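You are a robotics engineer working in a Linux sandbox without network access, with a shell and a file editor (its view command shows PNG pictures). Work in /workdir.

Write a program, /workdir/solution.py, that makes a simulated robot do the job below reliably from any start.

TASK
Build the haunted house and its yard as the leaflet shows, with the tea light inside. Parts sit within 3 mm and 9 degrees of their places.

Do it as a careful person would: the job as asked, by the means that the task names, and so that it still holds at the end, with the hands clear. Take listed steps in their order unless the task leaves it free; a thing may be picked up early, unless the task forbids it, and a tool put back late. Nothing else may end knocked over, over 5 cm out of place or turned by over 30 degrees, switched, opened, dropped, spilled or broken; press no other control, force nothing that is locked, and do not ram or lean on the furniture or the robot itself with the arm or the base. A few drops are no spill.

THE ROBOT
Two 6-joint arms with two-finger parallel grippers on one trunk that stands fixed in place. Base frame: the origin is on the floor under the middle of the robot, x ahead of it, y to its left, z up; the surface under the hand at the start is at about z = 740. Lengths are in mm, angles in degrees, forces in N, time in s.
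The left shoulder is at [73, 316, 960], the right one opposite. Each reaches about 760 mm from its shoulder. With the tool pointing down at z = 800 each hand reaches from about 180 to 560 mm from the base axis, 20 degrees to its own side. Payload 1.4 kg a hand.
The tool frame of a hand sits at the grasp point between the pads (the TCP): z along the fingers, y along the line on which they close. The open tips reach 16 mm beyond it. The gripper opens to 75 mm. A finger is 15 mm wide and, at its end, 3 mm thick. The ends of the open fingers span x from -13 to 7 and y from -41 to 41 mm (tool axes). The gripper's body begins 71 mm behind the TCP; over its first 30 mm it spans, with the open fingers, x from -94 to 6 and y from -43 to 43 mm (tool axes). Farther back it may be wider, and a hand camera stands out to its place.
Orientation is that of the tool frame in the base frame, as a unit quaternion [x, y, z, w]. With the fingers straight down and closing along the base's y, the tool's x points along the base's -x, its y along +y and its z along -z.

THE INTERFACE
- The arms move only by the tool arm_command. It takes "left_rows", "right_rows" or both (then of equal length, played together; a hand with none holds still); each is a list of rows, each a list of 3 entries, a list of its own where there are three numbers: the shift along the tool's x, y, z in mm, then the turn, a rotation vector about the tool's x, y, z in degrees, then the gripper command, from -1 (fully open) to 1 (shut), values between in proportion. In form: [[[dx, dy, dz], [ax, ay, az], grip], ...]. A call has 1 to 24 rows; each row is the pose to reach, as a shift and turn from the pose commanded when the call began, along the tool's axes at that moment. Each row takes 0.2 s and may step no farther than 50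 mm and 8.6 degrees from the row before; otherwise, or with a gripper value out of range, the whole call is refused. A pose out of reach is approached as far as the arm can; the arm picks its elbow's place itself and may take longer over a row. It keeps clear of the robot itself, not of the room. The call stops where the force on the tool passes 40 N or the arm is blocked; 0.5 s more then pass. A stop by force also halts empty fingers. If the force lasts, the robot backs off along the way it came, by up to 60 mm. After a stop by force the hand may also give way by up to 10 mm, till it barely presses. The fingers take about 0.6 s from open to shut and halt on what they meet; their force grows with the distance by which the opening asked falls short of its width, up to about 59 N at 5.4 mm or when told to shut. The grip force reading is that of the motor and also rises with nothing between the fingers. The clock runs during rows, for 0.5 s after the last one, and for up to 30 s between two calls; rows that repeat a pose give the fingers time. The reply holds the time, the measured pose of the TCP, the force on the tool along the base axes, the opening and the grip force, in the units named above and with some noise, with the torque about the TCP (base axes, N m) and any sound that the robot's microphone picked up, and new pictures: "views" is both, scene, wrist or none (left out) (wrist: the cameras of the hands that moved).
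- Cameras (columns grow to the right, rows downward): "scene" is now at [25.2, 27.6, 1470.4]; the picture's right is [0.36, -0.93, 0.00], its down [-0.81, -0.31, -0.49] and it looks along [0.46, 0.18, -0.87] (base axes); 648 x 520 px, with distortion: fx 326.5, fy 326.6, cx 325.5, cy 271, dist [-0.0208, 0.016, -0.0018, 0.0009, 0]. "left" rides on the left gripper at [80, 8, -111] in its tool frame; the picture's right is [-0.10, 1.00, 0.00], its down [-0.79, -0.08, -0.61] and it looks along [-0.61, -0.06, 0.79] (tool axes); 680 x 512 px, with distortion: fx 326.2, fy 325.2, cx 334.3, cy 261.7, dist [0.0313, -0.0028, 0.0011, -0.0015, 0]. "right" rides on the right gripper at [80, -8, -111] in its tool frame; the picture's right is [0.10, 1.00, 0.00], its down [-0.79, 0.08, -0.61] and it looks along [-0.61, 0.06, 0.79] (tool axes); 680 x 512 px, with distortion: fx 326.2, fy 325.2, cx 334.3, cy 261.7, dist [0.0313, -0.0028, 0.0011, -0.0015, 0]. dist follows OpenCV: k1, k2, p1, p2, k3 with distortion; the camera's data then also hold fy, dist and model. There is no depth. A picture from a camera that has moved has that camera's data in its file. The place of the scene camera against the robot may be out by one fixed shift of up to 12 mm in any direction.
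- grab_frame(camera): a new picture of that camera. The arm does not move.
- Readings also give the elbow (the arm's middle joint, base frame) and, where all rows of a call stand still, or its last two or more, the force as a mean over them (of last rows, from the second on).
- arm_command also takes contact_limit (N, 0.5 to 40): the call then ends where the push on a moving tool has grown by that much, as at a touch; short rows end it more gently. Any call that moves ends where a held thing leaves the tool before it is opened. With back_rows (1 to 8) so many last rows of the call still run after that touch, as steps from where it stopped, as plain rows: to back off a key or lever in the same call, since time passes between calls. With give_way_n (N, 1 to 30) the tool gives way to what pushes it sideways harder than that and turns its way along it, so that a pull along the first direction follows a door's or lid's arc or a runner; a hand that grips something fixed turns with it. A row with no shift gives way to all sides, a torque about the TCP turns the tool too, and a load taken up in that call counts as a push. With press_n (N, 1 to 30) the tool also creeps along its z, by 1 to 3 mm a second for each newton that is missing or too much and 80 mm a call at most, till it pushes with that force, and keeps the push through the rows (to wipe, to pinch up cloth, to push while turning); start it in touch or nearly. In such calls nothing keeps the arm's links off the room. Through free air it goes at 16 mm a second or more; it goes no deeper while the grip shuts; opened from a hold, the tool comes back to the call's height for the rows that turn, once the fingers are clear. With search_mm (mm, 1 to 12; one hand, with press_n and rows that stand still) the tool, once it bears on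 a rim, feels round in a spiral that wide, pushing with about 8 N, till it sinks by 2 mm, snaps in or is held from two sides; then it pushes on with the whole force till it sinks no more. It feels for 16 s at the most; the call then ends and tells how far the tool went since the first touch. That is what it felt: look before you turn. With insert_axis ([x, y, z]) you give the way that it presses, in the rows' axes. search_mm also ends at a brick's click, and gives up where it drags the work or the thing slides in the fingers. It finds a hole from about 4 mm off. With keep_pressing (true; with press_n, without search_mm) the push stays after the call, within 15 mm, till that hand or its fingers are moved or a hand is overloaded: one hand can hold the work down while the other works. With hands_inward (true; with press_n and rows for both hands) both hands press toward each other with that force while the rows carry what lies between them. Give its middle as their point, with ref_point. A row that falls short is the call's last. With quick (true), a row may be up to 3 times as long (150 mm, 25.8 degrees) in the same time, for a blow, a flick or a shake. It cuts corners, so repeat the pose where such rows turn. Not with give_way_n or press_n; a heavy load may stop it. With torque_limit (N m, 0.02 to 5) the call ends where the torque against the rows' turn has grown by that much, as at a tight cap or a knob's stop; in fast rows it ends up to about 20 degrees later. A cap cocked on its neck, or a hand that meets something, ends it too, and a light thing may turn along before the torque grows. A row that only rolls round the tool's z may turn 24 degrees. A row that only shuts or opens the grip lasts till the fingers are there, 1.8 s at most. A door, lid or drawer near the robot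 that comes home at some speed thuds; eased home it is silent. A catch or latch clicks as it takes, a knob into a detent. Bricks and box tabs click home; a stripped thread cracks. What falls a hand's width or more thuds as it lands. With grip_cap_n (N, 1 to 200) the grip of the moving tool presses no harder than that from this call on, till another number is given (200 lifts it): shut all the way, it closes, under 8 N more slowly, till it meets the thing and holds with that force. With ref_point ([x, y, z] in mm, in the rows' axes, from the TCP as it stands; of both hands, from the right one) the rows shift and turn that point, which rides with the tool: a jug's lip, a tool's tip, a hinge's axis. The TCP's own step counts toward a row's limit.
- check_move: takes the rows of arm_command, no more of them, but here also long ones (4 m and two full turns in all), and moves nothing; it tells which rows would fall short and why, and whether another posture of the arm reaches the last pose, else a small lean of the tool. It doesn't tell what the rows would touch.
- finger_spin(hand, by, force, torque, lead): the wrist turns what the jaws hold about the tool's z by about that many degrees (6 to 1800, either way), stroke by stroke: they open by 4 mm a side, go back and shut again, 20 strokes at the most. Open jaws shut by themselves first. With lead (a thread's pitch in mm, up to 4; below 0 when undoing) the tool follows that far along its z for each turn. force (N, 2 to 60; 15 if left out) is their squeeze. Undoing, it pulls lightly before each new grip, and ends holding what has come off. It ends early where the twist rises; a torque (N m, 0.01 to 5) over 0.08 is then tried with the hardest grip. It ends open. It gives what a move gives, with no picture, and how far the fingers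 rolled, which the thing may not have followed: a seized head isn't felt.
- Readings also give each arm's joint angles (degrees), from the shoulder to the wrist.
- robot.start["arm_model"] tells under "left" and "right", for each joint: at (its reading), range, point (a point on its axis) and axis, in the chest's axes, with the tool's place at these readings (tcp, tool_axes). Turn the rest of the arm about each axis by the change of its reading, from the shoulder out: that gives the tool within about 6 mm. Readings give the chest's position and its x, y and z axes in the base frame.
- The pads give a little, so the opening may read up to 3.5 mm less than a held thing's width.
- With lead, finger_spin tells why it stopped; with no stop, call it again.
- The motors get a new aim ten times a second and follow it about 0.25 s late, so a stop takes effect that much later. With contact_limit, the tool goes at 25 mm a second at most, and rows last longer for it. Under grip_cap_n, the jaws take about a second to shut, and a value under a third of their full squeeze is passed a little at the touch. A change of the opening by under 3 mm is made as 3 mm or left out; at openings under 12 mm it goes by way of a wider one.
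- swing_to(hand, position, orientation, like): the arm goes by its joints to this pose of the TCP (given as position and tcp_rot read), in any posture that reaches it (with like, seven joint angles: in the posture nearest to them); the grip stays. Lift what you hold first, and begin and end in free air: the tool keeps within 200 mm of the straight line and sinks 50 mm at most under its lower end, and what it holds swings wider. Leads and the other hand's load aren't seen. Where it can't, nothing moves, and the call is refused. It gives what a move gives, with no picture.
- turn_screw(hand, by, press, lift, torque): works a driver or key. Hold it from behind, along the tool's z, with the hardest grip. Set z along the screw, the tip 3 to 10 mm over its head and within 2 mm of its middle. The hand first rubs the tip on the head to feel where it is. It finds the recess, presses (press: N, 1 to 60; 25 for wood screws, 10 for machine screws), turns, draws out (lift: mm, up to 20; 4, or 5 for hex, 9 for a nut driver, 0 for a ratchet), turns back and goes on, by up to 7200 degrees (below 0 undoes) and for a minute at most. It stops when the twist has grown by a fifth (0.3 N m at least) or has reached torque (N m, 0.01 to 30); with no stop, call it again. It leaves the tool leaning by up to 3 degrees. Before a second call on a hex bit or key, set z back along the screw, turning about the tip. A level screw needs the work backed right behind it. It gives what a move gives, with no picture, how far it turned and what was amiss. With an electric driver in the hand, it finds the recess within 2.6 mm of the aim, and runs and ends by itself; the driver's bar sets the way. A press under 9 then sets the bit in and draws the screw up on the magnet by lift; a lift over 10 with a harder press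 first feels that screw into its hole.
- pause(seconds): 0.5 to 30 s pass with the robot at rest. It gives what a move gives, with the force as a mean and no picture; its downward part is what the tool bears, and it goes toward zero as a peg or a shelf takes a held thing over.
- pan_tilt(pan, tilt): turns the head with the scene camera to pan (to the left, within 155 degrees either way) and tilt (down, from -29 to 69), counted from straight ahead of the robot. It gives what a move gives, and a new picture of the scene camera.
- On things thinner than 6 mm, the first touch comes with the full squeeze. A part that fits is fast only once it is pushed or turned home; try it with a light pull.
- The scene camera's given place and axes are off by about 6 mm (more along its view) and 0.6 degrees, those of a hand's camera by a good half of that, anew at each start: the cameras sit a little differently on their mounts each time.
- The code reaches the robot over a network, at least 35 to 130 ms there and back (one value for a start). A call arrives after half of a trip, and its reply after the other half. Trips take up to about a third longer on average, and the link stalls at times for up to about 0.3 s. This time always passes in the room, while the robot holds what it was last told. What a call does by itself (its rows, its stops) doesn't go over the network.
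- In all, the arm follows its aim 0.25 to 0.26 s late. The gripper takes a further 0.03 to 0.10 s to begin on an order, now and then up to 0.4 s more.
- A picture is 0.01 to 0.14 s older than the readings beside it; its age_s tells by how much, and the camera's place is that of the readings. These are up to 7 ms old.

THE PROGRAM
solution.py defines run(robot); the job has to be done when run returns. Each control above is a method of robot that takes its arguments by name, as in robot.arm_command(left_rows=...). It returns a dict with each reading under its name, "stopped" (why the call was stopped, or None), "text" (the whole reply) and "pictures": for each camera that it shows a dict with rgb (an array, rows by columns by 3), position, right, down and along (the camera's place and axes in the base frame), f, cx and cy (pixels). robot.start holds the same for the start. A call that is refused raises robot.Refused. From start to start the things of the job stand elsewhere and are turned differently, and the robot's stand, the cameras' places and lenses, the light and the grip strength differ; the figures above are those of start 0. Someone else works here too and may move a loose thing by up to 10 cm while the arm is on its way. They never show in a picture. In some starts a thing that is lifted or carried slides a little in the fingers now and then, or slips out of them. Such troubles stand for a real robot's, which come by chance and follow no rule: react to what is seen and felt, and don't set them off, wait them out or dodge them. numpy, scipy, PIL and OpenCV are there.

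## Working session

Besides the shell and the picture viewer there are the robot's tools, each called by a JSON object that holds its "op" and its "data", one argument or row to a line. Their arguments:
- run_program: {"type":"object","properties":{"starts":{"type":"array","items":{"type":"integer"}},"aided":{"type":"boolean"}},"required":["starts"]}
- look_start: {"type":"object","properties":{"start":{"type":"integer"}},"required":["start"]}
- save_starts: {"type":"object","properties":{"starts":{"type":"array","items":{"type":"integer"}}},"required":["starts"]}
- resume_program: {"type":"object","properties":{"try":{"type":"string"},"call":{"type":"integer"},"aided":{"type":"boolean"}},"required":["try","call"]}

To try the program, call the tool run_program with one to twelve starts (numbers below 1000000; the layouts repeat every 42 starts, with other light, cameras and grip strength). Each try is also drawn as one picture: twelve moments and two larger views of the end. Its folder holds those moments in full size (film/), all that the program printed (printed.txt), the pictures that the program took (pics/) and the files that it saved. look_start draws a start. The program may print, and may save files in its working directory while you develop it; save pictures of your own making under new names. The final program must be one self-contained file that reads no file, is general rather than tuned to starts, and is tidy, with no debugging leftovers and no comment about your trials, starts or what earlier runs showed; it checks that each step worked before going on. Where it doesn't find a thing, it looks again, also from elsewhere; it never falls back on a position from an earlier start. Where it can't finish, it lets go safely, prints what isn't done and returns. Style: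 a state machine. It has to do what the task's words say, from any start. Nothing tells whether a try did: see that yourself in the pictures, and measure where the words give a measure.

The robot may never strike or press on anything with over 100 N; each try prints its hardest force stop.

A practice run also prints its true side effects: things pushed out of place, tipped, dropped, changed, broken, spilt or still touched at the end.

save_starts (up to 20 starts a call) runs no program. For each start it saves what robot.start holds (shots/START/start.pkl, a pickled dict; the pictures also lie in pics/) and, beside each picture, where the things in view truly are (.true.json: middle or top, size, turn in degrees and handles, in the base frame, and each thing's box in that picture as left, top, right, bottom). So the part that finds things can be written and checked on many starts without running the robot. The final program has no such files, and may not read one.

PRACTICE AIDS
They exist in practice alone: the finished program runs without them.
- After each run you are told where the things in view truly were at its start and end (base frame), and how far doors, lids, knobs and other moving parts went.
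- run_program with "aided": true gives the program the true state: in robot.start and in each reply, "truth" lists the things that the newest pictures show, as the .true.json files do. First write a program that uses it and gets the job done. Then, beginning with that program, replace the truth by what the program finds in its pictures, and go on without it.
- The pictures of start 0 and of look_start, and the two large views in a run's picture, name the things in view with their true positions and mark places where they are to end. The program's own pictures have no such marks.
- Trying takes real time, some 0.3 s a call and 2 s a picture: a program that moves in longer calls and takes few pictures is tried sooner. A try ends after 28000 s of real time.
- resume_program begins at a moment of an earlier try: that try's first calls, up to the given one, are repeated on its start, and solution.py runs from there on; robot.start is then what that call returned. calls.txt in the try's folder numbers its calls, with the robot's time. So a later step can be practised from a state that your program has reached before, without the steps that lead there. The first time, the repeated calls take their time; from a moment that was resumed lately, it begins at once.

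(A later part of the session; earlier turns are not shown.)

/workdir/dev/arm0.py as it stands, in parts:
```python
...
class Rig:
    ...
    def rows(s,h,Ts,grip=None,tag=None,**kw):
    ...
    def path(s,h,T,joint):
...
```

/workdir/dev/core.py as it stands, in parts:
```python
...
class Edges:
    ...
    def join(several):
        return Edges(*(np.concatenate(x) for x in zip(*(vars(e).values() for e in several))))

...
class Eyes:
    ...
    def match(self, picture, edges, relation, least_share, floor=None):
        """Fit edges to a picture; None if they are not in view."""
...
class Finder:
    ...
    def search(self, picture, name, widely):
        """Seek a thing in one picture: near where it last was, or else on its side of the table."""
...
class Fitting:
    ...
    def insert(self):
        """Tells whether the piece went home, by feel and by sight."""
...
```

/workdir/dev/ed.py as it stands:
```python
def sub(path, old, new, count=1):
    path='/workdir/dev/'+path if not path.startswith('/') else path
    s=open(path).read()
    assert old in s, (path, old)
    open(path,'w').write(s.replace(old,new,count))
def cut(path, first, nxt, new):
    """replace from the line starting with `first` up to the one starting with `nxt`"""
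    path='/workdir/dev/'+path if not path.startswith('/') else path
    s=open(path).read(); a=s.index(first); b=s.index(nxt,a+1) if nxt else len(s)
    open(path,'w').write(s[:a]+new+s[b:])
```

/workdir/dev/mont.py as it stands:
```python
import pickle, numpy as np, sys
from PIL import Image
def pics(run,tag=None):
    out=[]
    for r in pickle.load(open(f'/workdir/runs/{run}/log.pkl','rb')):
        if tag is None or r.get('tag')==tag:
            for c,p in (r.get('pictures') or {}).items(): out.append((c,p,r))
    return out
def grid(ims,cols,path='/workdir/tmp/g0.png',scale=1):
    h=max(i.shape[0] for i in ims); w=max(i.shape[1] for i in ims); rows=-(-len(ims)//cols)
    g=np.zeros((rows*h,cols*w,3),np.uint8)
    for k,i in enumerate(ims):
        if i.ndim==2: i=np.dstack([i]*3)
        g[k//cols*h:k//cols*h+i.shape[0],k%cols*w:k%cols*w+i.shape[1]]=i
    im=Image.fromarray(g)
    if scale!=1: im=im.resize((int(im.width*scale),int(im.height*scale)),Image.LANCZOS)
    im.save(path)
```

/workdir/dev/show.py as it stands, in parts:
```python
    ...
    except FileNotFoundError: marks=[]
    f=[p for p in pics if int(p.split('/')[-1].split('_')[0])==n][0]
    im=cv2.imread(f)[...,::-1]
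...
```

```bash
cd /workdir; cat > dev/lg <<'E'
#!/usr/bin/env python3
"""lg RUN [a b] [-f fits] [-m moves] [-t truth] [-c cands] [-g regex]"""
import sys,re,glob
A=sys.argv[1:]; g=None
if '-g' in A: i=A.index('-g'); g=A[i+1]; del A[i:i+2]
fl=''.join(a[1:] for a in A if a[0]=='-'); A=[a for a in A if a[0]!='-']
run=sorted(glob.glob(f'/workdir/runs/{A[0]}'))[-1]; a,b=(int(A[1]),int(A[2])) if len(A)>2 else (0,99999)
for l in open(run+'/log.txt'):
    m=re.match(r' *([\d.]+) #(\d+)( +)(.*)',l)
    if not m: print(l.rstrip()); continue
    t,n,ind,s=m.groups(); n=int(n)
    if not a<=n<=b: continue
    if g: 
        if not re.search(g,s): continue
    elif s.startswith('('):
        if 'c' not in fl: continue
    elif s.startswith('TRUTH'):
        if 't' not in fl: continue
    elif re.match(r'. .*: (ok|NO) ',s):
        if 'f' not in fl and ': NO' not in s or 'fingers: ok' in s: continue
    elif re.match(r'[lr] \S+<',s):
        if 'm' not in fl: continue
        s=re.sub(r' rows (\d+)',r'x\1',s)
        if 'F' not in fl: s=re.sub(r' F \[.*?\]','',s)
        if 'l' not in fl: s=re.sub(r' lag \[.*?\]','',s)
    elif s.startswith('at '):
        if 'a' not in fl: continue
    print(f'{float(t):.0f}#{n}',s.strip()[:170])
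E
chmod +x dev/lg; dev/lg 016_start4 | cut -c1-110 | tail -42; dev/lg 016_start4 112 160 -mf
```

```text
0#0 SURVEY tea light cpu 1
6#3 CALIBRATE tea light cpu 9
80#26 ARRANGE tea light cpu 41
80#26 PLAN tea light cpu 47
80#26 hop tea light right grasp 53 cost 4.0 to place
80#26 PICK tea light cpu 48
99#35 CARRY tea light cpu 49
105#36 FIT tea light cpu 50
142#62 PRINT fit: the tea light does not go in
142#62 RECOVER tea light cpu 56
142#62 CARRY tea light cpu 56
149#64 FIT tea light cpu 57
188#94 PRINT fit: the tea light does not go in
188#94 RECOVER tea light cpu 61
188#94 CARRY tea light cpu 61
190#95 FIT tea light cpu 61
215#115 CHECK tea light cpu 66
215#116 offset tea light [1.1 0.4]
215#116 PLAN left wall cpu 67
215#116 hop left wall left grasp 12 cost 0.4 to place
215#116 PICK left wall cpu 67
231#124 CARRY left wall cpu 70
243#127 FIT left wall cpu 71
279#155 PRINT fit: the left wall does not go in
279#155 RECOVER left wall cpu 77
279#155 CARRY left wall cpu 77
280#156 FIT left wall cpu 77
317#181 PRINT fit: the left wall does not go in
317#181 RECOVER left wall cpu 82
317#181 CARRY left wall cpu 82
318#182 FIT left wall cpu 82
349#207 PRINT fit: the left arm stopped: stopped in row 6 (left hand): the force on the tool passed its limit 
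349#207 RECOVER left wall cpu 88
349#207 FINISH left wall cpu 88
362#212 PRINT Not done: left wall, right wall, window gable, door gable, ridge, left roof board, right roof bo
362#212 end rss 179 cpu 88.332034233
210#112 r base: ok sh 0.89 am 323 su 21 d [1.4 1.0 -1.2 0.0 -0.2 -0.2]
210#112 r tea light: ok sh 1.00 am 37 su 1 d [-0.2 0.1 -0.0 0.2 0.2 -0.0]
212#113 r relax<let_gox2 w 36.0 state [-1.9 -0.5 0.3 0.9 0.9 0.1] edge [-1.8 0.5 -8.0]
213#114 r jaws<let_gox2 w 47.1 state [-1.5 0.0 0.8 1.0 1.0 0.2] edge [-1.5 -0.0 -7.6]
215#115 r slide<withdrawx6 w 47.1
215#115 CHECK tea light cpu 66
215#116 l base: ok sh 0.91 am 428 su 1 d [0.0 -0.1 -0.0 0.0 -0.0 0.0]
215#116 l tea light: ok sh 0.87 am 40 su 1 d [0.8 -0.7 -0.3 0.2 -0.3 -0.0]
215#116 offset tea light [1.1 0.4]
215#116 l tea light: ok sh 0.88 am 41 su 5 d [0.3 -0.5 0.1 0.5 0.0 -0.0]
215#116 PLAN left wall cpu 67
215#116 hop left wall left grasp 12 cost 0.4 to place
215#116 PICK left wall cpu 67
224#118 l travel<gox28 w 20.8
224#119 l left rack: ok sh 0.82 am 1266 su 14 d [3.1 -1.7 0.8 -0.2 -0.2 -0.2]
224#119 l left wall: ok sh 0.87 am 220 su 1 d [-0.2 0.1 -0.0 -0.1 0.0 0.1]
226#120 l slide<take_holdx5 w 20.8
226#121 l left rack: ok sh 0.75 am 1033 su 7 d [0.7 -0.6 0.4 -0.2 0.1 -0.0]
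226#121 l left wall: ok sh 0.79 am 264 su 1 d [0.1 0.2 0.0 0.0 0.0 0.1]
229#122 l slide<settlex1 w 20.8
230#123 l jaws<take_holdx2 w 3.1
231#124 l slide<draw_outx4 w 3.1
231#124 CARRY left wall cpu 70
235#125 r travel<parkx14 w 47.1
243#127 l travel<gox27 w 3.1
243#127 FIT left wall cpu 71
247#128 r travel<post_watcherx13 w 47.1
247#129 r base: ok sh 0.88 am 296 su 5 d [2.2 0.8 -0.6 -0.1 -0.0 -0.3]
247#129 r left wall: ok sh 0.90 am 221 su 2 d [0.9 -0.7 -0.3 -0.1 0.2 -0.4]
247#130 l base: ok sh 0.87 am 367 su 6 d [-1.2 0.5 0.5 0.2 -0.0 0.1]
247#130 l left wall: ok sh 0.71 am 151 su 1 d [0.2 0.1 0.0 0.1 0.0 0.1]
249#131 l slide<hoverx1 w 3.1 state [-1.7 -0.6 10.2 -15.8 2.8 -0.0] edge [-1.8 -0.8 1.1]
250#132 l slide<settlex1 w 3.1 state [-1.2 -1.0 11.1 -15.8 2.6 -0.4] edge [-1.3 -1.3 2.1]
251#133 l slide<settlex1 w 3.1 state [-1.1 -1.3 11.3 -15.8 2.6 -0.2] edge [-1.2 -1.5 2.3]
253#134 l follow<hookx7 w 3.1 state [1.4 5.3 7.0 -14.4 1.9 -0.5] edge [1.4 5.1 -1.7]
254#135 l follow<hookx5 w 3.1 state [1.5 5.5 6.5 -3.1 -0.0 0.2] edge [1.5 5.6 -1.3]
255#136 l relax<back_outx2 w 3.1 state [2.0 5.0 7.4 -3.3 -0.1 0.4] edge [2.0 5.2 -0.4]
257#137 l slide<draw_outx3 w 3.1 state [0.8 5.0 19.2 -3.2 0.1 0.4] edge [0.8 5.1 11.4]
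258#138 l slide<back_outx5 w 3.1 state [-1.2 -1.4 22.0 -15.5 2.5 -0.8] edge [-1.2 -1.9 13.1]
258#139 r base: ok sh 0.92 am 309 su 1 d [-0.2 -1.0 0.0 -0.0 0.1 0.0]
258#139 r left wall: ok sh 0.94 am 231 su 1 d [-1.5 0.2 0.1 0.0 -0.1 0.0]
258#140 l base: ok sh 0.88 am 392 su 3 d [-0.9 0.4 0.3 0.1 0.0 -0.1]
258#140 l left wall: ok sh 0.70 am 148 su 3 d [0.6 -0.1 0.0 -0.0 -0.0 -0.1]
261#141 l slide<hoverx2 w 3.1 state [-3.4 -1.7 9.3 -15.8 2.9 -0.1] edge [-3.4 -1.9 0.2]
262#142 l slide<settlex1 w 3.1 state [-2.2 -1.7 11.8 -15.9 2.9 -0.5] edge [-2.2 -2.0 2.7]
264#143 l follow<hookx7 w 3.1 state [1.9 4.9 6.6 -14.9 2.2 -0.4] edge [1.9 4.6 -2.3]
265#144 l follow<hookx5 w 3.1 state [1.7 5.0 5.7 -3.0 -0.2 0.2] edge [1.7 5.0 -2.0]
266#145 l relax<back_outx2 w 3.1 state [2.2 3.3 6.6 -3.1 -0.3 -0.2] edge [2.2 3.2 -1.1]
268#146 l slide<draw_outx3 w 3.1 state [0.5 4.2 18.1 -3.1 -0.0 -0.0] edge [0.5 4.1 10.3]
269#147 l slide<back_outx5 w 3.1 state [-1.1 -1.9 21.4 -15.7 2.5 -0.7] edge [-1.2 -2.3 12.5]
269#148 r base: ok sh 0.86 am 287 su 1 d [0.7 0.1 -0.1 -0.0 0.0 0.0]
269#148 r left wall: ok sh 0.94 am 232 su 1 d [-0.9 0.1 0.6 0.0 0.2 0.0]
269#149 l base: ok sh 0.88 am 373 su 3 d [-0.9 0.5 0.1 0.0 0.0 0.0]
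269#149 l left wall: ok sh 0.69 am 146 su 2 d [0.5 -0.1 0.1 -0.0 -0.0 -0.0]
272#150 l slide<hoverx2 w 3.1 state [-2.1 -1.7 10.9 -15.9 2.6 -0.3] edge [-2.2 -2.0 1.8]
274#151 l follow<hookx7 w 3.1 state [0.9 6.4 6.9 -15.2 2.4 -0.4] edge [0.9 6.1 -2.0]
275#152 l follow<hookx5 w 3.1 state [1.3 6.4 5.8 -2.5 0.0 -0.1] edge [1.3 6.3 -2.0]
276#153 l relax<back_outx2 w 3.1 state [1.4 5.2 7.1 -2.8 0.0 -0.1] edge [1.4 5.2 -0.7]
278#154 l slide<draw_outx3 w 3.1 state [1.7 5.0 18.2 -2.9 -0.1 -0.1] edge [1.7 4.9 10.4]
279#155 l slide<back_outx5 w 3.1 state [-1.7 -2.6 20.3 -15.7 2.4 -0.8] edge [-1.7 -3.0 11.4]
279#155 PRINT fit: the left wall does not go in
279#155 RECOVER left wall cpu 77
279#155 CARRY left wall cpu 77
280#156 l travel<gox3 w 3.1
280#156 FIT left wall cpu 77
287#157 r travel<post_watcherx23 w 47.1
287#158 r base: ok sh 0.92 am 469 su 2 d [-0.3 -0.5 -0.1 -0.0 0.1 0.3]
287#158 r left wall: ok sh 0.77 am 208 su 1 d [-1.2 0.4 1.0 0.1 0.2 0.0]
287#159 l base: ok sh 0.89 am 396 su 1 d [-0.4 0.1 0.2 0.0 0.0 -0.2]
287#159 l left wall: ok sh 0.73 am 154 su 1 d [0.5 -0.0 0.0 -0.0 -0.0 -0.0]
289#160 l slide<hoverx1 w 3.1 state [-1.3 -1.9 11.2 -15.8 2.5 -0.4] edge [-1.3 -2.2 2.3]
```

View /workdir/runs/016_start4/film.png

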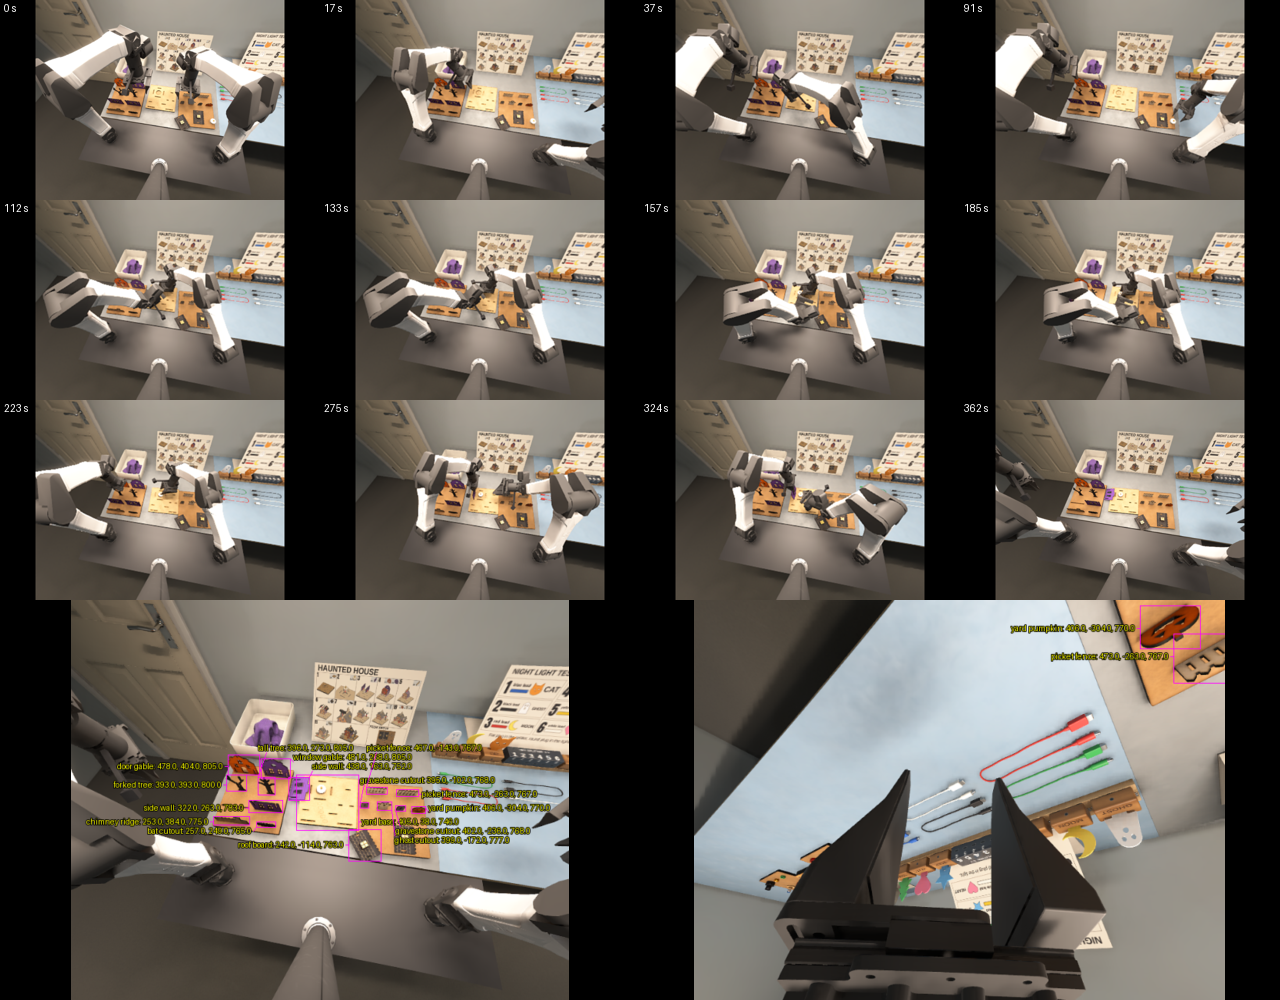

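```bash
cd /workdir; cat > dev/hooks.py <<'E'
import sys,re,glob
for run in sorted(glob.glob(f'/workdir/runs/{sys.argv[1]}')):
    name=None; line=''; last=''; hop=''
    for l in open(run+'/log.txt'):
        m=re.search(r'hop (.*) (left|right) grasp (\d+) cost \S+ (.*)',l)
        if m: name=m[1]; hop=f'{m[2][0]}{m[3]}'+('' if 'place' in m[4] else 'S')
        e=re.search(r'#(\d+).* (\w+)<(\w+) rows.*state \[(.*?)\](?: edge \[(.*?)\])?',l)
        if not e: continue
        if name=='tea light' and 'tea' not in sys.argv: continue
        if not e[5]: continue
        if e[3] in('hover','settle'): last=e[5]; n=e[1]
        elif e[3] in('hook','wiggle','press_home'):
            if not line: line=f'{run[-7:].split("t")[-1]:>2}#{n} {name[:12]:12} {hop:5} [{last}]'
            line+=f' {e[3][0]}[{e[5]}]' if e[3]=='hook' else f' {e[3][0]}{e[5].split()[2]}'
        elif line and e[3] in('back_out','let_go'): print(line,'OK' if e[3]=='let_go' else 'FAIL'); line=''
E
python dev/hooks.py '016_*'
```

```text
 0#113 left wall    l15   [0.2 -5.0 1.5] h[0.4 6.5 -1.0] h[-0.6 6.3 -0.9] FAIL
 0#123 left wall    l15   [-1.8 -4.3 3.4] h[-0.7 1.9 -2.3] h[-0.7 2.6 -5.2] p-8.0 OK
 0#145 right wall   l14   [-1.2 -2.7 2.6] h[3.3 4.1 -0.5] h[3.0 3.5 0.2] FAIL
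 0#153 right wall   l14   [-1.1 -1.9 3.0] h[1.6 3.5 -0.9] h[2.0 2.8 -0.1] w0.4 w0.2 FAIL
 0#165 right wall   l14   [-1.6 -1.7 1.5] h[1.3 4.3 -1.0] h[1.2 4.3 -0.4] FAIL
 0#177 right wall   l14   [-2.6 -1.8 2.0] h[1.1 1.2 -1.0] h[1.5 2.5 -4.1] p-8.0 OK
 3#54 forked tree  l14S  [-1.1 -2.1 1.2] h[2.4 3.3 -2.0] h[2.9 3.8 -4.8] FAIL
 3#62 forked tree  l14S  [-2.0 -2.1 2.4] h[0.1 2.2 -2.5] h[0.9 2.6 -5.0] p-8.5 OK
 3#83 forked tree  l4    [-1.4 -2.5 3.0] h[-1.7 0.8 -1.3] h[-0.1 1.5 -4.3] p-7.7 OK
 3#138 pumpkin      r19   [-1.2 -3.7 2.9] h[-0.6 -0.6 -0.0] h[-1.4 1.6 -4.0] p-7.1 OK
 3#161 ghost        r23   [-0.5 -1.8 2.6] h[-0.3 1.9 -2.3] h[-1.9 2.8 -5.2] p-7.6 OK
 3#185 left gravest r49   [-1.6 -2.1 1.9] h[0.1 1.5 -2.0] h[-0.8 1.9 -6.2] p-8.0 OK
 3#208 right graves r16   [-1.0 -2.1 1.5] h[-1.2 1.0 -1.7] h[1.3 0.8 -6.5] p-8.3 OK
 4#133 left wall    l12   [-1.2 -1.5 2.3] h[1.4 5.1 -1.7] h[1.5 5.6 -1.3] FAIL
 4#142 left wall    l12   [-2.2 -2.0 2.7] h[1.9 4.6 -2.3] h[1.7 5.0 -2.0] FAIL
 4#150 left wall    l12   [-2.2 -2.0 1.8] h[0.9 6.1 -2.0] h[1.3 6.3 -2.0] FAIL
 4#160 left wall    l12   [-1.3 -2.2 2.3] h[1.9 6.7 -1.7] h[1.8 6.2 -1.4] FAIL
 4#168 left wall    l12   [-2.1 -1.7 1.4] h[0.4 4.4 -1.9] h[0.5 5.0 -1.7] FAIL
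 4#176 left wall    l12   [-2.4 -1.8 1.3] h[1.2 5.6 -1.8] h[0.8 5.4 -1.9] FAIL
 4#187 left wall    l12   [-2.2 -1.8 2.3] h[0.6 5.7 -2.0] h[0.7 5.2 -1.4] FAIL
 4#198 left wall    l12   [-2.3 -2.4 2.6] h[0.6 5.5 -1.5] h[0.8 5.8 -1.7] FAIL
46#42 forked tree  l10   [-0.9 -1.7 2.0] h[-0.5 2.6 -2.4] h[0.2 2.9 -0.6] w-0.6 w0.1 FAIL
46#53 forked tree  l10   [-0.9 -2.7 4.5] h[0.5 2.4 -2.3] h[1.8 3.9 -5.6] FAIL
46#61 forked tree  l10   [-1.0 -3.3 4.3] h[0.5 2.8 -2.0] h[2.0 3.8 -4.6] FAIL
46#72 forked tree  l10   [-2.8 -2.9 2.8] h[0.2 2.7 -2.8] h[1.3 4.1 -5.8] FAIL
46#83 forked tree  l10   [-1.0 -1.5 2.9] h[-1.4 2.0 -2.6] h[0.4 3.0 -1.8] w-1.4 w-1.0 FAIL
46#93 forked tree  l10   [-1.7 -2.2 2.5] h[0.3 2.4 -2.6] h[2.1 3.4 -6.0] p-8.9 OK
46#153 pumpkin      r15   [-0.7 -3.7 2.7] h[-0.4 2.6 -2.5] h[-0.3 3.6 -5.0] p-8.2 OK
46#179 ghost        r19   [-0.6 -0.8 1.4] h[-1.4 2.3 -1.4] h[-2.0 3.4 -5.0] p-7.9 OK
46#199 left gravest r15   [-1.4 -3.3 1.9] h[-0.7 1.8 -2.2] h[-1.1 2.7 -3.8] p-7.4 OK
46#224 right graves r17   [-2.5 -3.0 3.1] h[-0.6 1.5 -2.0] h[-0.6 2.6 -4.5] p-7.8 OK
48#40 forked tree  l10   [-1.3 -1.7 1.4] h[0.5 2.1 -1.7] h[1.9 2.6 -5.0] p-7.6 OK
48#96 pumpkin      r15   [-1.3 -3.4 2.0] h[-0.4 2.0 -1.7] h[-0.3 2.1 -4.8] p-7.3 OK
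48#118 ghost        r19   [-1.0 -2.6 2.4] h[0.1 1.0 -2.3] h[-1.2 2.4 -4.3] p-7.0 OK
48#139 left gravest r17   [-1.6 -3.2 1.2] h[-0.7 2.1 -1.1] h[-0.6 2.3 -3.6] p-7.0 OK
48#161 right graves r17   [-1.4 -3.6 3.0] h[0.1 0.8 -1.1] h[-0.7 2.8 -3.7] p-6.9 OK
48#185 left fence   r17   [-1.7 -2.7 1.1] h[-0.5 2.8 -1.4] h[-0.7 3.3 -4.7] p-7.3 OK
48#223 right fence  r15   [-1.2 -3.0 2.4] h[-0.8 1.5 -1.6] h[1.5 1.9 -4.1] p-7.1 OK
55#41 forked tree  l12   [-3.3 -1.9 1.7] h[1.6 3.7 -1.4] h[2.8 3.7 -5.5] FAIL
55#49 forked tree  l12   [-1.2 -3.0 2.7] h[1.1 2.6 -2.1] h[2.8 2.8 -4.7] p-7.7 OK
55#124 pumpkin      r15   [-0.9 -2.9 1.7] h[0.9 2.6 -2.8] h[2.3 2.4 -5.2] p-8.1 OK
55#145 ghost        r19   [-0.9 -2.2 2.0] h[-0.1 2.8 -2.6] h[-0.4 3.7 -5.5] p-8.5 OK
55#168 left gravest r47   [-0.8 -2.8 2.9] h[0.1 2.5 -1.5] h[-0.9 2.8 -3.8] p-7.5 OK
55#188 right graves r17   [-1.6 -2.6 0.4] h[0.7 2.1 -1.6] h[-0.4 3.0 -3.9] p-7.3 OK
55#209 left fence   r17   [-0.2 -2.8 4.1] h[0.4 1.5 -1.6] h[-0.2 2.8 -5.0] p-8.0 OK
```

```bash
cd /workdir; dev/lg 016_start4 196 212 -mlF | cut -c1-200; echo; dev/lg 016_start0 | cut -c1-130 | head -40
```

```text
335#196 l slide<settlex1 lag [2.5 -1.4 3.7] w 3.1 F [1.3 -0.2 -1.5] state [-3.2 -1.8 10.8 -15.9 2.8 -0.3] edge [-3.2 -2.1 1.7]
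336#197 l slide<settlex1 lag [2.7 -1.2 2.6] w 3.1 F [0.6 -0.6 -0.6] state [-3.0 -1.4 10.6 -15.9 2.8 -0.3] edge [-3.0 -1.7 1.5]
337#198 l slide<settlex1 lag [2.2 -1.2 3.0] w 3.1 F [-1.2 0.6 -0.6] state [-2.2 -2.2 11.6 -15.9 2.7 -0.3] edge [-2.3 -2.4 2.6]
339#199 l follow<hookx7 lag [-0.3 11.5 -9.4] w 3.1 F [-1.9 -1.1 3.2] state [0.6 5.8 7.3 -14.8 2.1 -0.4] edge [0.6 5.5 -1.5]
341#200 l follow<hookx5 lag [-6.9 6.3 -11.4] w 3.1 F [-4.0 1.6 3.4] state [0.8 5.7 6.2 -3.0 0.2 0.4] edge [0.8 5.8 -1.7]
342#201 l relax<back_outx2 lag [-0.0 -0.2 -1.1] w 3.1 F [2.8 -1.2 -0.6] state [0.5 5.1 7.3 -3.1 0.2 0.4] edge [0.5 5.2 -0.6]
343#202 l slide<draw_outx3 lag [1.8 -0.8 5.5] w 3.1 F [-1.7 0.4 -1.0] state [-0.1 5.7 18.0 -2.9 0.4 0.4] edge [-0.1 5.8 10.0]
344#203 l slide<back_outx5 lag [0.7 0.4 2.0] w 3.1 F [2.3 -2.0 -0.5] state [-1.9 -2.9 21.9 -15.5 2.4 -0.7] edge [-1.9 -3.3 13.0]
347#206 l slide<hoverx2 lag [-0.9 0.2 -3.0] w 3.1 F [1.6 -0.3 3.1] state [-1.7 -2.0 11.4 -16.0 2.4 -0.2] edge [-1.7 -2.3 2.5]
349#207 l follow<hookx7 lag [0.0 0.0 0.0] w 3.1 F [3.2 -0.4 0.9] state [-1.6 0.6 7.8 -15.4 2.5 -0.4] edge [-1.6 0.3 -1.2]
349#207 PRINT fit: the left arm stopped: stopped in row 6 (left hand): the force on the tool passed its limit at 40 N (the readings are from after the stop); the commanded pose i
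349#207 RECOVER left wall cpu 88
349#207 FINISH left wall cpu 88
350#208 l relax<let_gox2 lag [-0.5 -0.9 -0.2] w 3.1 F [-0.7 0.0 0.4]
351#209 l jaws<let_gox2 lag [-0.7 -1.2 -0.1] w 13.0 F [1.4 -0.5 0.3]
356#210 l travel<parkx18 lag [-3.7 -1.6 0.1] w 13.0 F [1.5 1.2 1.2]
362#212 r travel<parkx28 lag [-3.5 -1.0 2.5] w 47.1 F [-0.1 0.2 -2.1]
362#212 PRINT Not done: left wall, right wall, window gable, door gable, ridge, left roof board, right roof board, bat, forked tree, tall tree, pumpkin, ghost, left gravestone, r
362#212 end rss 179 cpu 88.332034233

0#0 SURVEY tea light cpu 1
5#3 CALIBRATE tea light cpu 11
85#26 ARRANGE tea light cpu 49
127#36 CALIBRATE tea light cpu 76
127#36 ARRANGE tea light cpu 76
127#36 hop left roof board right grasp 7 cost 6.9 to stop right rack [-70.0 -70.0]
127#36 PICK tea light cpu 94
156#41 r fingers: NO sh 0.31 am 29 su 0 d [0.0 -0.0 -0.0 0.0 0.0 -0.0]
160#44 CARRY tea light cpu 97
165#45 FIT tea light cpu 97
180#54 CHECK tea light cpu 103
180#55 offset left roof board [2.1 0.2]
180#56 offset left roof board [2.8 0.6]
180#56 PRINT check: the left roof board does not sit in its place
180#56 RECOVER tea light cpu 104
180#56 CALIBRATE tea light cpu 104
180#56 ARRANGE tea light cpu 104
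206#68 CALIBRATE tea light cpu 110
206#68 ARRANGE tea light cpu 110
206#68 PLAN tea light cpu 113
206#68 hop tea light left grasp 18 cost 4.2 to place
206#68 PICK tea light cpu 113
224#78 CARRY tea light cpu 116
231#80 FIT tea light cpu 117
249#92 CHECK tea light cpu 120
249#93 offset tea light [0.9 1.6]
249#93 PLAN left wall cpu 120
249#93 hop left wall left grasp 15 cost 0.5 to place
249#93 PICK left wall cpu 120
258#96 l fingers: NO sh 0.48 am 45 su 0 d [0.0 -0.0 0.0 -0.0 -0.0 -0.0]
267#103 CARRY left wall cpu 123
276#105 FIT left wall cpu 124
312#131 CHECK left wall cpu 129
312#132 offset left wall [0.5 0.6]
312#132 PLAN right wall cpu 130
312#132 hop right wall left grasp 14 cost 0.0 to place
312#132 PICK right wall cpu 130
327#139 CARRY right wall cpu 132
332#140 FIT right wall cpu 133
378#170 PRINT fit: the right wall does not go in
```

```bash
cd /workdir; dev/lg 016_start55 | grep -v -e PICK -e CARRY -e FIT | cut -c1-150; dev/lg 016_start3 | head -24 | cut -c1-130; dev/lg 016_start48 -g 'offset|hop'
```

```text
0#0 SURVEY forked tree cpu 1
6#3 CALIBRATE forked tree cpu 10
78#26 ARRANGE forked tree cpu 40
78#26 PLAN forked tree cpu 42
78#26 hop forked tree left grasp 12 cost 0.0 to place
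139#57 CHECK forked tree cpu 59
139#58 offset forked tree [0.9 0.5]
139#58 PLAN tall tree cpu 59
139#58 hop tall tree left grasp 40 cost 1.4 to place
178#82 CHECK tall tree cpu 66
178#83 offset tall tree [2.1 1.3]
178#84 offset tall tree [3.3 2.2]
178#84 PRINT check: the tall tree does not sit in its place
178#84 RECOVER tall tree cpu 67
178#84 CALIBRATE tall tree cpu 67
178#84 PLAN tall tree cpu 67
178#84 hop tall tree right grasp 40 cost 5.4 to place
186#87 r fingers: NO sh 0.48 am 42 su 1 d [0.1 0.0 0.0 0.0 0.0 0.0]
211#105 l forked tree: NO sh 0.40 am 29 su 0 d [0.1 0.2 0.0 -0.0 -0.0 0.1]
216#109 CHECK tall tree cpu 72
216#110 offset tall tree [1.4 1.9]
216#110 PLAN pumpkin cpu 73
216#110 hop pumpkin right grasp 15 cost 0.0 to place
243#119 PRINT fit: the left arm stopped: row 19 (row 19: the arm would meet the other arm; short by 24.0 mm and 4.0 degrees)
243#119 RECOVER pumpkin cpu 78
264#131 CHECK pumpkin cpu 83
264#132 offset pumpkin [0.7 1.3]
264#132 PLAN ghost cpu 83
264#132 hop ghost right grasp 19 cost 0.2 to place
298#153 CHECK ghost cpu 89
298#154 offset ghost [0.4 0.4]
298#154 PLAN left gravestone cpu 90
298#154 hop left gravestone right grasp 47 cost 0.2 to place
328#176 CHECK left gravestone cpu 95
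328#177 offset left gravestone [0.5 0.2]
328#177 PLAN right gravestone cpu 96
328#177 hop right gravestone right grasp 17 cost 0.1 to place
356#196 CHECK right gravestone cpu 101
356#197 offset right gravestone [0.7 0.7]
356#197 PLAN left fence cpu 102
356#197 hop left fence right grasp 17 cost 1.9 to place
358#199 r fingers: NO sh 0.32 am 28 su 0 d [0.0 -0.0 0.0 -0.0 0.0 0.0]
391#217 CHECK left fence cpu 107
391#218 offset left fence [0.3 0.6]
391#218 FINISH right fence cpu 108
406#222 PRINT Not done: right fence
406#222 end rss 180 cpu 108.695860454
0#0 SURVEY forked tree cpu 1
5#3 CALIBRATE forked tree cpu 11
106#31 PRINT calibrate: the right roof board is not where it was
106#31 RECOVER forked tree cpu 75
106#31 SURVEY forked tree cpu 75
123#34 CALIBRATE forked tree cpu 77
140#38 ARRANGE forked tree cpu 88
140#38 PLAN forked tree cpu 89
140#38 hop forked tree left grasp 14 cost 6.2 to stop base [70.0 -96.0]
140#38 PICK forked tree cpu 89
155#48 CARRY forked tree cpu 90
162#50 FIT forked tree cpu 91
190#70 CHECK forked tree cpu 96
190#71 offset forked tree [1.1 1.4]
190#71 PLAN forked tree cpu 96
190#71 hop forked tree left grasp 4 cost 1.2 to place
190#71 PICK forked tree cpu 96
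200#78 CARRY forked tree cpu 98
203#79 FIT forked tree cpu 98
218#91 CHECK forked tree cpu 100
218#92 offset forked tree [1.6 1.7]
218#92 PLAN tall tree cpu 101
218#92 hop tall tree left grasp 36 cost 2.5 to place
218#92 PICK tall tree cpu 101
74#26 hop forked tree left grasp 10 cost 0.2 to place
120#49 offset forked tree [0.4 0.4]
120#49 hop tall tree left grasp 38 cost 1.6 to place
166#82 offset tall tree [2.0 1.2]
166#82 hop pumpkin right grasp 15 cost 0.0 to place
202#105 offset pumpkin [0.6 0.4]
202#105 hop ghost right grasp 19 cost 0.2 to place
234#127 offset ghost [0.5 1.9]
234#127 hop left gravestone right grasp 17 cost 0.1 to place
261#148 offset left gravestone [0.5 1.3]
261#148 hop right gravestone right grasp 17 cost 0.1 to place
291#170 offset right gravestone [0.8 1.8]
291#170 hop left fence right grasp 17 cost 0.0 to place
328#194 offset left fence [0.5 0.3]
328#194 hop right roof board right grasp 25 cost 6.8 to stop right rack [-70.0 -70.0]
355#211 offset right roof board [0.9 0.5]
355#211 hop right fence right grasp 15 cost 0.0 to place
388#232 offset right fence [0.7 0.3]
```

```bash
cd /workdir; dev/lg 016_start55 66 84 -mfc | cut -c1-150; dev/lg 016_start55 -g 'TRUTH (tall|yard base|forked)' | tail -12; head -5 runs/016_start55/calls.txt; ls runs/016_start55/pics/*.png | head -5
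```

```text
157#66 l travel<gox24 w 3.4
157#66 FIT tall tree cpu 61
161#67 r travel<post_watcherx14 w 75.0
161#68 (r base: sh 0.88 am 406 su 7 d [2.4 -0.1 -0.6 0.4 -0.1 0.1])
161#68 r base: ok sh 0.88 am 406 su 7 d [2.4 -0.1 -0.6 0.4 -0.1 0.1]
161#68 (r forked tree: sh 0.81 am 117 su 2 d [-0.1 0.1 0.3 0.5 -0.0 -0.1])
161#68 r forked tree: ok sh 0.81 am 117 su 2 d [-0.1 0.1 0.3 0.5 -0.0 -0.1]
161#68 (r tall tree: sh 0.74 am 137 su 1 d [-0.2 0.3 -0.5 0.2 0.5 0.1])
161#68 (r tall tree: sh 0.73 am 136 su 0 d [-0.2 0.5 -0.6 0.2 0.5 0.1])
161#68 r tall tree: ok sh 0.74 am 137 su 1 d [-0.2 0.3 -0.5 0.2 0.5 0.1]
161#69 (l base: sh 0.85 am 316 su 9 d [-1.8 1.3 -0.0 0.1 0.1 0.2])
161#69 l base: ok sh 0.85 am 316 su 9 d [-1.8 1.3 -0.0 0.1 0.1 0.2]
161#69 (l forked tree: sh 0.79 am 131 su 1 d [-0.3 0.1 0.2 0.1 -0.0 0.0])
161#69 l forked tree: ok sh 0.79 am 131 su 1 d [-0.3 0.1 0.2 0.1 -0.0 0.0]
161#69 (l tall tree: sh 0.86 am 108 su 1 d [0.0 -0.1 -0.1 -0.1 -0.1 -0.2])
161#69 l tall tree: ok sh 0.86 am 108 su 1 d [0.0 -0.1 -0.1 -0.1 -0.1 -0.2]
164#70 l slide<hoverx1 w 3.4 state [-0.5 1.4 62.4 0.1 0.2 0.1]
164#71 l slide<settlex1 w 3.4 state [-0.1 0.3 60.9 -0.0 -0.0 -0.1]
166#72 l slide<lowerx3 w 3.4 state [0.1 0.4 50.0 0.1 -0.0 0.2]
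167#73 l slide<lowerx3 w 3.4 state [-0.5 1.0 38.2 0.2 0.2 -0.1]
168#74 l slide<lowerx3 w 3.4 state [-0.8 -0.5 28.5 -0.1 0.1 0.2]
169#75 l slide<lowerx3 w 3.4 state [-0.1 0.7 20.6 0.1 -0.1 0.2]
170#76 l slide<lowerx2 w 3.4 state [-0.5 -0.1 11.2 0.1 0.2 -0.1]
171#77 l slide<lowerx2 w 3.4 state [-0.3 -0.1 1.3 -0.0 -0.1 0.2]
171#78 (r base: sh 0.84 am 336 su 1 d [0.4 -0.8 0.1 0.0 0.0 -0.2])
171#78 r base: ok sh 0.84 am 336 su 1 d [0.4 -0.8 0.1 0.0 0.0 -0.2]
171#78 (r forked tree: sh 0.58 am 52 su 0 d [-0.1 -0.0 0.0 -0.0 -0.0 0.0])
171#78 r forked tree: ok sh 0.58 am 52 su 0 d [-0.1 -0.0 0.0 -0.0 -0.0 0.0]
171#78 (r tall tree: sh 0.70 am 77 su 0 d [0.8 0.4 -0.3 0.1 -0.5 -0.0])
171#78 (r tall tree: sh 0.72 am 79 su 0 d [0.8 0.4 -0.3 0.1 -0.5 -0.0])
171#78 r tall tree: ok sh 0.70 am 77 su 0 d [0.8 0.4 -0.3 0.1 -0.5 -0.0]
171#79 (l base: sh 0.80 am 412 su 1 d [-0.2 -0.2 -0.2 -0.0 0.0 0.1])
171#79 l base: ok sh 0.80 am 412 su 1 d [-0.2 -0.2 -0.2 -0.0 0.0 0.1]
171#79 (l forked tree: sh 0.70 am 142 su 1 d [-0.3 -0.0 0.1 0.0 0.0 0.0])
171#79 l forked tree: ok sh 0.70 am 142 su 1 d [-0.3 -0.0 0.1 0.0 0.0 0.0]
171#79 (l tall tree: sh 0.60 am 55 su 0 d [-0.1 -0.0 0.1 -0.0 0.1 0.0])
171#79 (l tall tree: sh 0.60 am 55 su 0 d [-0.1 -0.0 0.1 -0.0 0.2 -0.0])
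171#79 l tall tree: ok sh 0.60 am 55 su 0 d [-0.1 -0.0 0.1 -0.0 0.1 0.0]
174#80 l relax<let_gox2 w 3.4 state [1.2 0.1 1.7 0.0 -0.6 0.2]
175#81 l jaws<let_gox2 w 13.4 state [1.3 0.3 1.6 0.0 -0.6 0.2]
178#82 l slide<withdrawx7 w 13.4
178#82 CHECK tall tree cpu 66
178#83 (r base: sh 0.75 am 306 su 13 d [0.6 0.4 -0.2 0.0 -0.0 -0.0])
178#83 r base: ok sh 0.75 am 306 su 13 d [0.6 0.4 -0.2 0.0 -0.0 -0.0]
178#83 (r tall tree: sh 0.68 am 112 su 1 d [1.4 0.4 -0.9 -0.1 0.4 1.2])
178#83 r tall tree: ok sh 0.68 am 112 su 1 d [1.4 0.4 -0.9 -0.1 0.4 1.2]
178#83 offset tall tree [2.1 1.3]
178#84 (l base: sh 0.82 am 358 su 2 d [-0.5 -0.1 -0.1 -0.0 0.0 0.1])
178#84 l base: ok sh 0.82 am 358 su 2 d [-0.5 -0.1 -0.1 -0.0 0.0 0.1]
178#84 (l tall tree: sh 0.72 am 95 su 2 d [-0.4 0.1 2.2 -0.1 -2.0 -1.1])
178#84 l tall tree: ok sh 0.72 am 95 su 2 d [-0.4 0.1 2.2 -0.1 -2.0 -1.1]
178#84 offset tall tree [3.3 2.2]
178#84 PRINT check: the tall tree does not sit in its place
178#84 RECOVER tall tree cpu 67
178#84 CALIBRATE tall tree cpu 67
178#84 PLAN tall tree cpu 67
178#84 hop tall tree right grasp 40 cost 5.4 to place
178#84 PICK tall tree cpu 67
207#101 TRUTH tall tree [440.0, -9.0, 837.0] yaw 2.0 tilt 0
209#102 TRUTH tall tree [440.0, -9.0, 827.0] yaw 2.0 tilt 0
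210#103 TRUTH tall tree [440.0, -9.0, 817.0] yaw 3.0 tilt 0
211#104 TRUTH forked tree [440.0, -9.0, 800.0] yaw -88.0 tilt 0
211#104 TRUTH tall tree [440.0, -9.0, 813.0] yaw 2.0 tilt 0
291#147 TRUTH yard base [381.0, 63.0, 746.0] yaw -87.0 tilt 0
291#147 TRUTH tall tree [439.0, -9.0, 813.0] yaw 3.0 tilt 0
304#157 TRUTH tall tree [440.0, -9.0, 813.0] yaw 3.0 tilt 0
322#170 TRUTH forked tree [439.0, -9.0, 800.0] yaw -87.0 tilt 0
385#211 TRUTH yard base [380.0, 63.0, 746.0] yaw -87.0 tilt 0
385#211 TRUTH tall tree [438.0, -9.0, 813.0] yaw 3.0 tilt 0
386#212 TRUTH forked tree [438.0, -9.0, 800.0] yaw -87.0 tilt 0
1 2.9 s arm_command
2 6.1 s arm_command
3 6.2 s grab_frame
4 17.8 s arm_command
5 17.9 s grab_frame
runs/016_start55/pics/000_left.png
runs/016_start55/pics/000_right.png
runs/016_start55/pics/000_scene.png
runs/016_start55/pics/004_scene.png
runs/016_start55/pics/007_left.png
```

```bash
cd /workdir; python - <<'E'
import sys; sys.path.insert(0,'dev')
from ed import *
sub('show.py',"""    f=[p for p in pics if int(p.split('/')[-1].split('_')[0])==n][0]""","""    f=[p for p in pics if not p.split('/')[-1].startswith('000')][[int(c[0]) for c in calls if c[-1] in('grab_frame','pan_tilt')].index(n)]""")
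E
dev/lg 016_start1 22 22 -fc | grep roof| cut -c1-110; dev/lg 016_start3 3 36 -fca | grep 'right roof' | grep -v 'sh 0.[0-4]' | cut -c1-110 | head -30; cd dev; python show.py 016_start3 3:290,150,300 25 27 29
```

```text
52#22 (r left roof board: sh 0.63 am 55 su 0 d [0.1 0.4 -1.0 -0.5 -0.5 -0.3])
52#22 (r left roof board: sh 0.62 am 54 su 2 d [6.6 -0.5 -1.3 0.3 1.5 -0.4])
52#22 (r left roof board: sh 0.63 am 55 su 0 d [0.1 0.3 -1.0 -0.7 -0.7 -0.3])
52#22 (r left roof board: sh 0.63 am 55 su 2 d [6.6 -0.4 -1.2 0.4 1.4 -0.3])
52#22 (r left roof board: sh 0.71 am 143 su 17 d [-0.8 -2.1 4.2 -19.3 -1.0 -0.2])
52#22 (r left roof board: sh 0.86 am 161 su 13 d [1.9 -0.7 0.1 -8.0 -14.8 -0.1])
52#22 (r left roof board: sh 0.81 am 161 su 12 d [1.8 1.2 0.4 7.1 -14.9 -0.6])
52#22 (r left roof board: sh 0.59 am 132 su 17 d [-0.6 2.4 4.0 19.3 -1.4 -0.8])
52#22 (r left roof board: sh 0.74 am 169 su 16 d [-2.5 1.0 4.0 9.8 15.7 -0.3])
52#22 (r left roof board: sh 0.77 am 170 su 16 d [-2.5 -1.1 4.3 -9.8 15.8 -0.2])
52#22 (r left roof board: sh 0.26 am 57 su 11 d [-1.9 -2.1 0.1 -14.7 5.5 -2.8])
52#22 (r left roof board: sh 0.43 am 91 su 7 d [1.4 -1.0 5.2 -8.8 6.8 -1.9])
52#22 (r left roof board: sh 0.51 am 102 su 7 d [1.3 0.5 4.8 9.4 7.1 1.6])
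52#22 (r left roof board: sh 0.38 am 77 su 3 d [-0.5 3.5 1.4 -3.7 -6.6 -0.4])
52#22 (r left roof board: sh 0.43 am 93 su 6 d [-3.1 0.5 -1.0 7.9 7.5 2.4])
52#22 (r left roof board: sh 0.47 am 104 su 3 d [-3.3 -1.1 -5.4 -3.5 2.9 -2.0])
52#22 r left roof board: ok sh 0.86 am 161 su 13 d [1.9 -0.7 0.1 -8.0 -14.8 -0.1]
52#22 (r left roof board: sh 0.86 am 285 su 1 d [0.3 -1.0 1.3 -0.5 -0.7 -0.2])
52#22 r left roof board: ok sh 0.86 am 285 su 1 d [0.3 -1.0 1.3 -0.5 -0.7 -0.2]
5#3 (s right roof board: sh 0.73 am 40 su 0 d [-0.4 -1.8 0.7 -0.3 -0.4 -2.3])
5#3 (s right roof board: sh 0.83 am 41 su 0 d [-0.7 1.8 0.6 0.8 -0.5 -1.9])
5#3 (s right roof board: sh 0.58 am 45 su 5 d [2.6 -3.3 -0.4 7.5 -3.0 6.2])
5#3 (s right roof board: sh 0.53 am 43 su 6 d [-4.9 2.3 -0.2 -7.8 4.1 5.7])
5#3 s right roof board: ok sh 0.83 am 41 su 0 d [-0.7 1.8 0.6 0.8 -0.5 -1.9]
5#3 at right roof board [417.9 -154.7 752.6] yaw -85.9 tilt 1.0
74#26 (r right roof board: sh 0.54 am 96 su 11 d [2.2 6.9 -1.1 -4.0 12.7 7.1])
93#29 (l right roof board: sh 0.53 am 86 su 17 d [1.3 -4.0 2.3 3.0 16.2 13.8])
93#29 (l right roof board: sh 0.54 am 102 su 21 d [9.9 14.3 11.2 -0.7 -7.5 -6.0])
93#29 (l right roof board: sh 0.56 am 89 su 23 d [-4.1 -11.7 9.8 13.4 3.2 -13.7])
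106#31 (l right roof board: sh 0.54 am 113 su 12 d [9.9 1.9 -2.0 13.5 -1.0 0.8])
106#31 (l right roof board: sh 0.50 am 90 su 20 d [15.7 1.5 -8.5 2.5 -11.7 3.7])
106#31 (l right roof board: sh 0.56 am 112 su 18 d [9.6 15.3 10.7 1.6 -0.5 2.2])
106#31 PRINT calibrate: the right roof board is not where it was
106#31 at right roof board [418.1 -146.8 751.9] yaw -86.6 tilt 0.9
123#34 (s right roof board: sh 0.69 am 36 su 1 d [3.1 2.6 -0.6 0.2 -0.4 -1.0])
123#34 (s right roof board: sh 0.82 am 38 su 1 d [-4.2 -2.9 -0.8 0.6 0.2 -0.5])
123#34 (s right roof board: sh 0.57 am 25 su 1 d [-2.3 1.4 -0.7 -1.7 -2.2 2.3])
123#34 (s right roof board: sh 0.53 am 27 su 1 d [1.4 -2.1 -0.2 1.8 -0.7 2.1])
123#34 s right roof board: ok sh 0.82 am 38 su 1 d [-4.2 -2.9 -0.8 0.6 0.2 -0.5]
123#34 at right roof board [447.7 -155.1 751.2] yaw -84.5 tilt 0.6
128#36 (r right roof board: sh 0.50 am 38 su 5 d [-0.1 10.0 2.7 -3.0 -3.3 1.2])
128#36 (r right roof board: sh 0.54 am 37 su 7 d [6.6 -9.2 3.5 3.4 4.6 0.2])
128#36 (r right roof board: sh 0.50 am 38 su 5 d [-0.1 10.1 2.7 -2.9 -3.3 1.1])
128#36 (r right roof board: sh 0.52 am 36 su 7 d [7.0 -9.7 3.4 0.9 2.8 -2.7])
128#36 (r right roof board: sh 0.80 am 142 su 17 d [1.0 0.3 1.9 -10.0 -16.9 -0.2])
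128#36 (r right roof board: sh 0.81 am 157 su 18 d [1.0 -0.3 4.6 9.4 -17.4 -0.1])
128#36 (r right roof board: sh 0.65 am 141 su 9 d [-2.0 2.0 -0.0 14.1 2.5 2.2])
128#36 (r right roof board: sh 0.76 am 165 su 17 d [-2.3 -0.6 5.2 9.2 16.7 -0.3])
128#36 (r right roof board: sh 0.55 am 106 su 27 d [-3.4 8.2 1.2 -16.6 16.3 0.3])Traceback (most recent call last):
  File "/workdir/dev/show.py", line 13, in <module>
    f=[p for p in pics if not p.split('/')[-1].startswith('000')][[int(c[0]) for c in calls if c[-1] in('grab_frame','pan_tilt')].index(n)]
                                                                  ~~~~~~~~~~~~~~~~~~~~~~~~~~~~~~~~~~~~~~~~~~~~~~~~~~~~~~~~~~~~~~~~~~~~~^^^
ValueError: 25 is not in list
```

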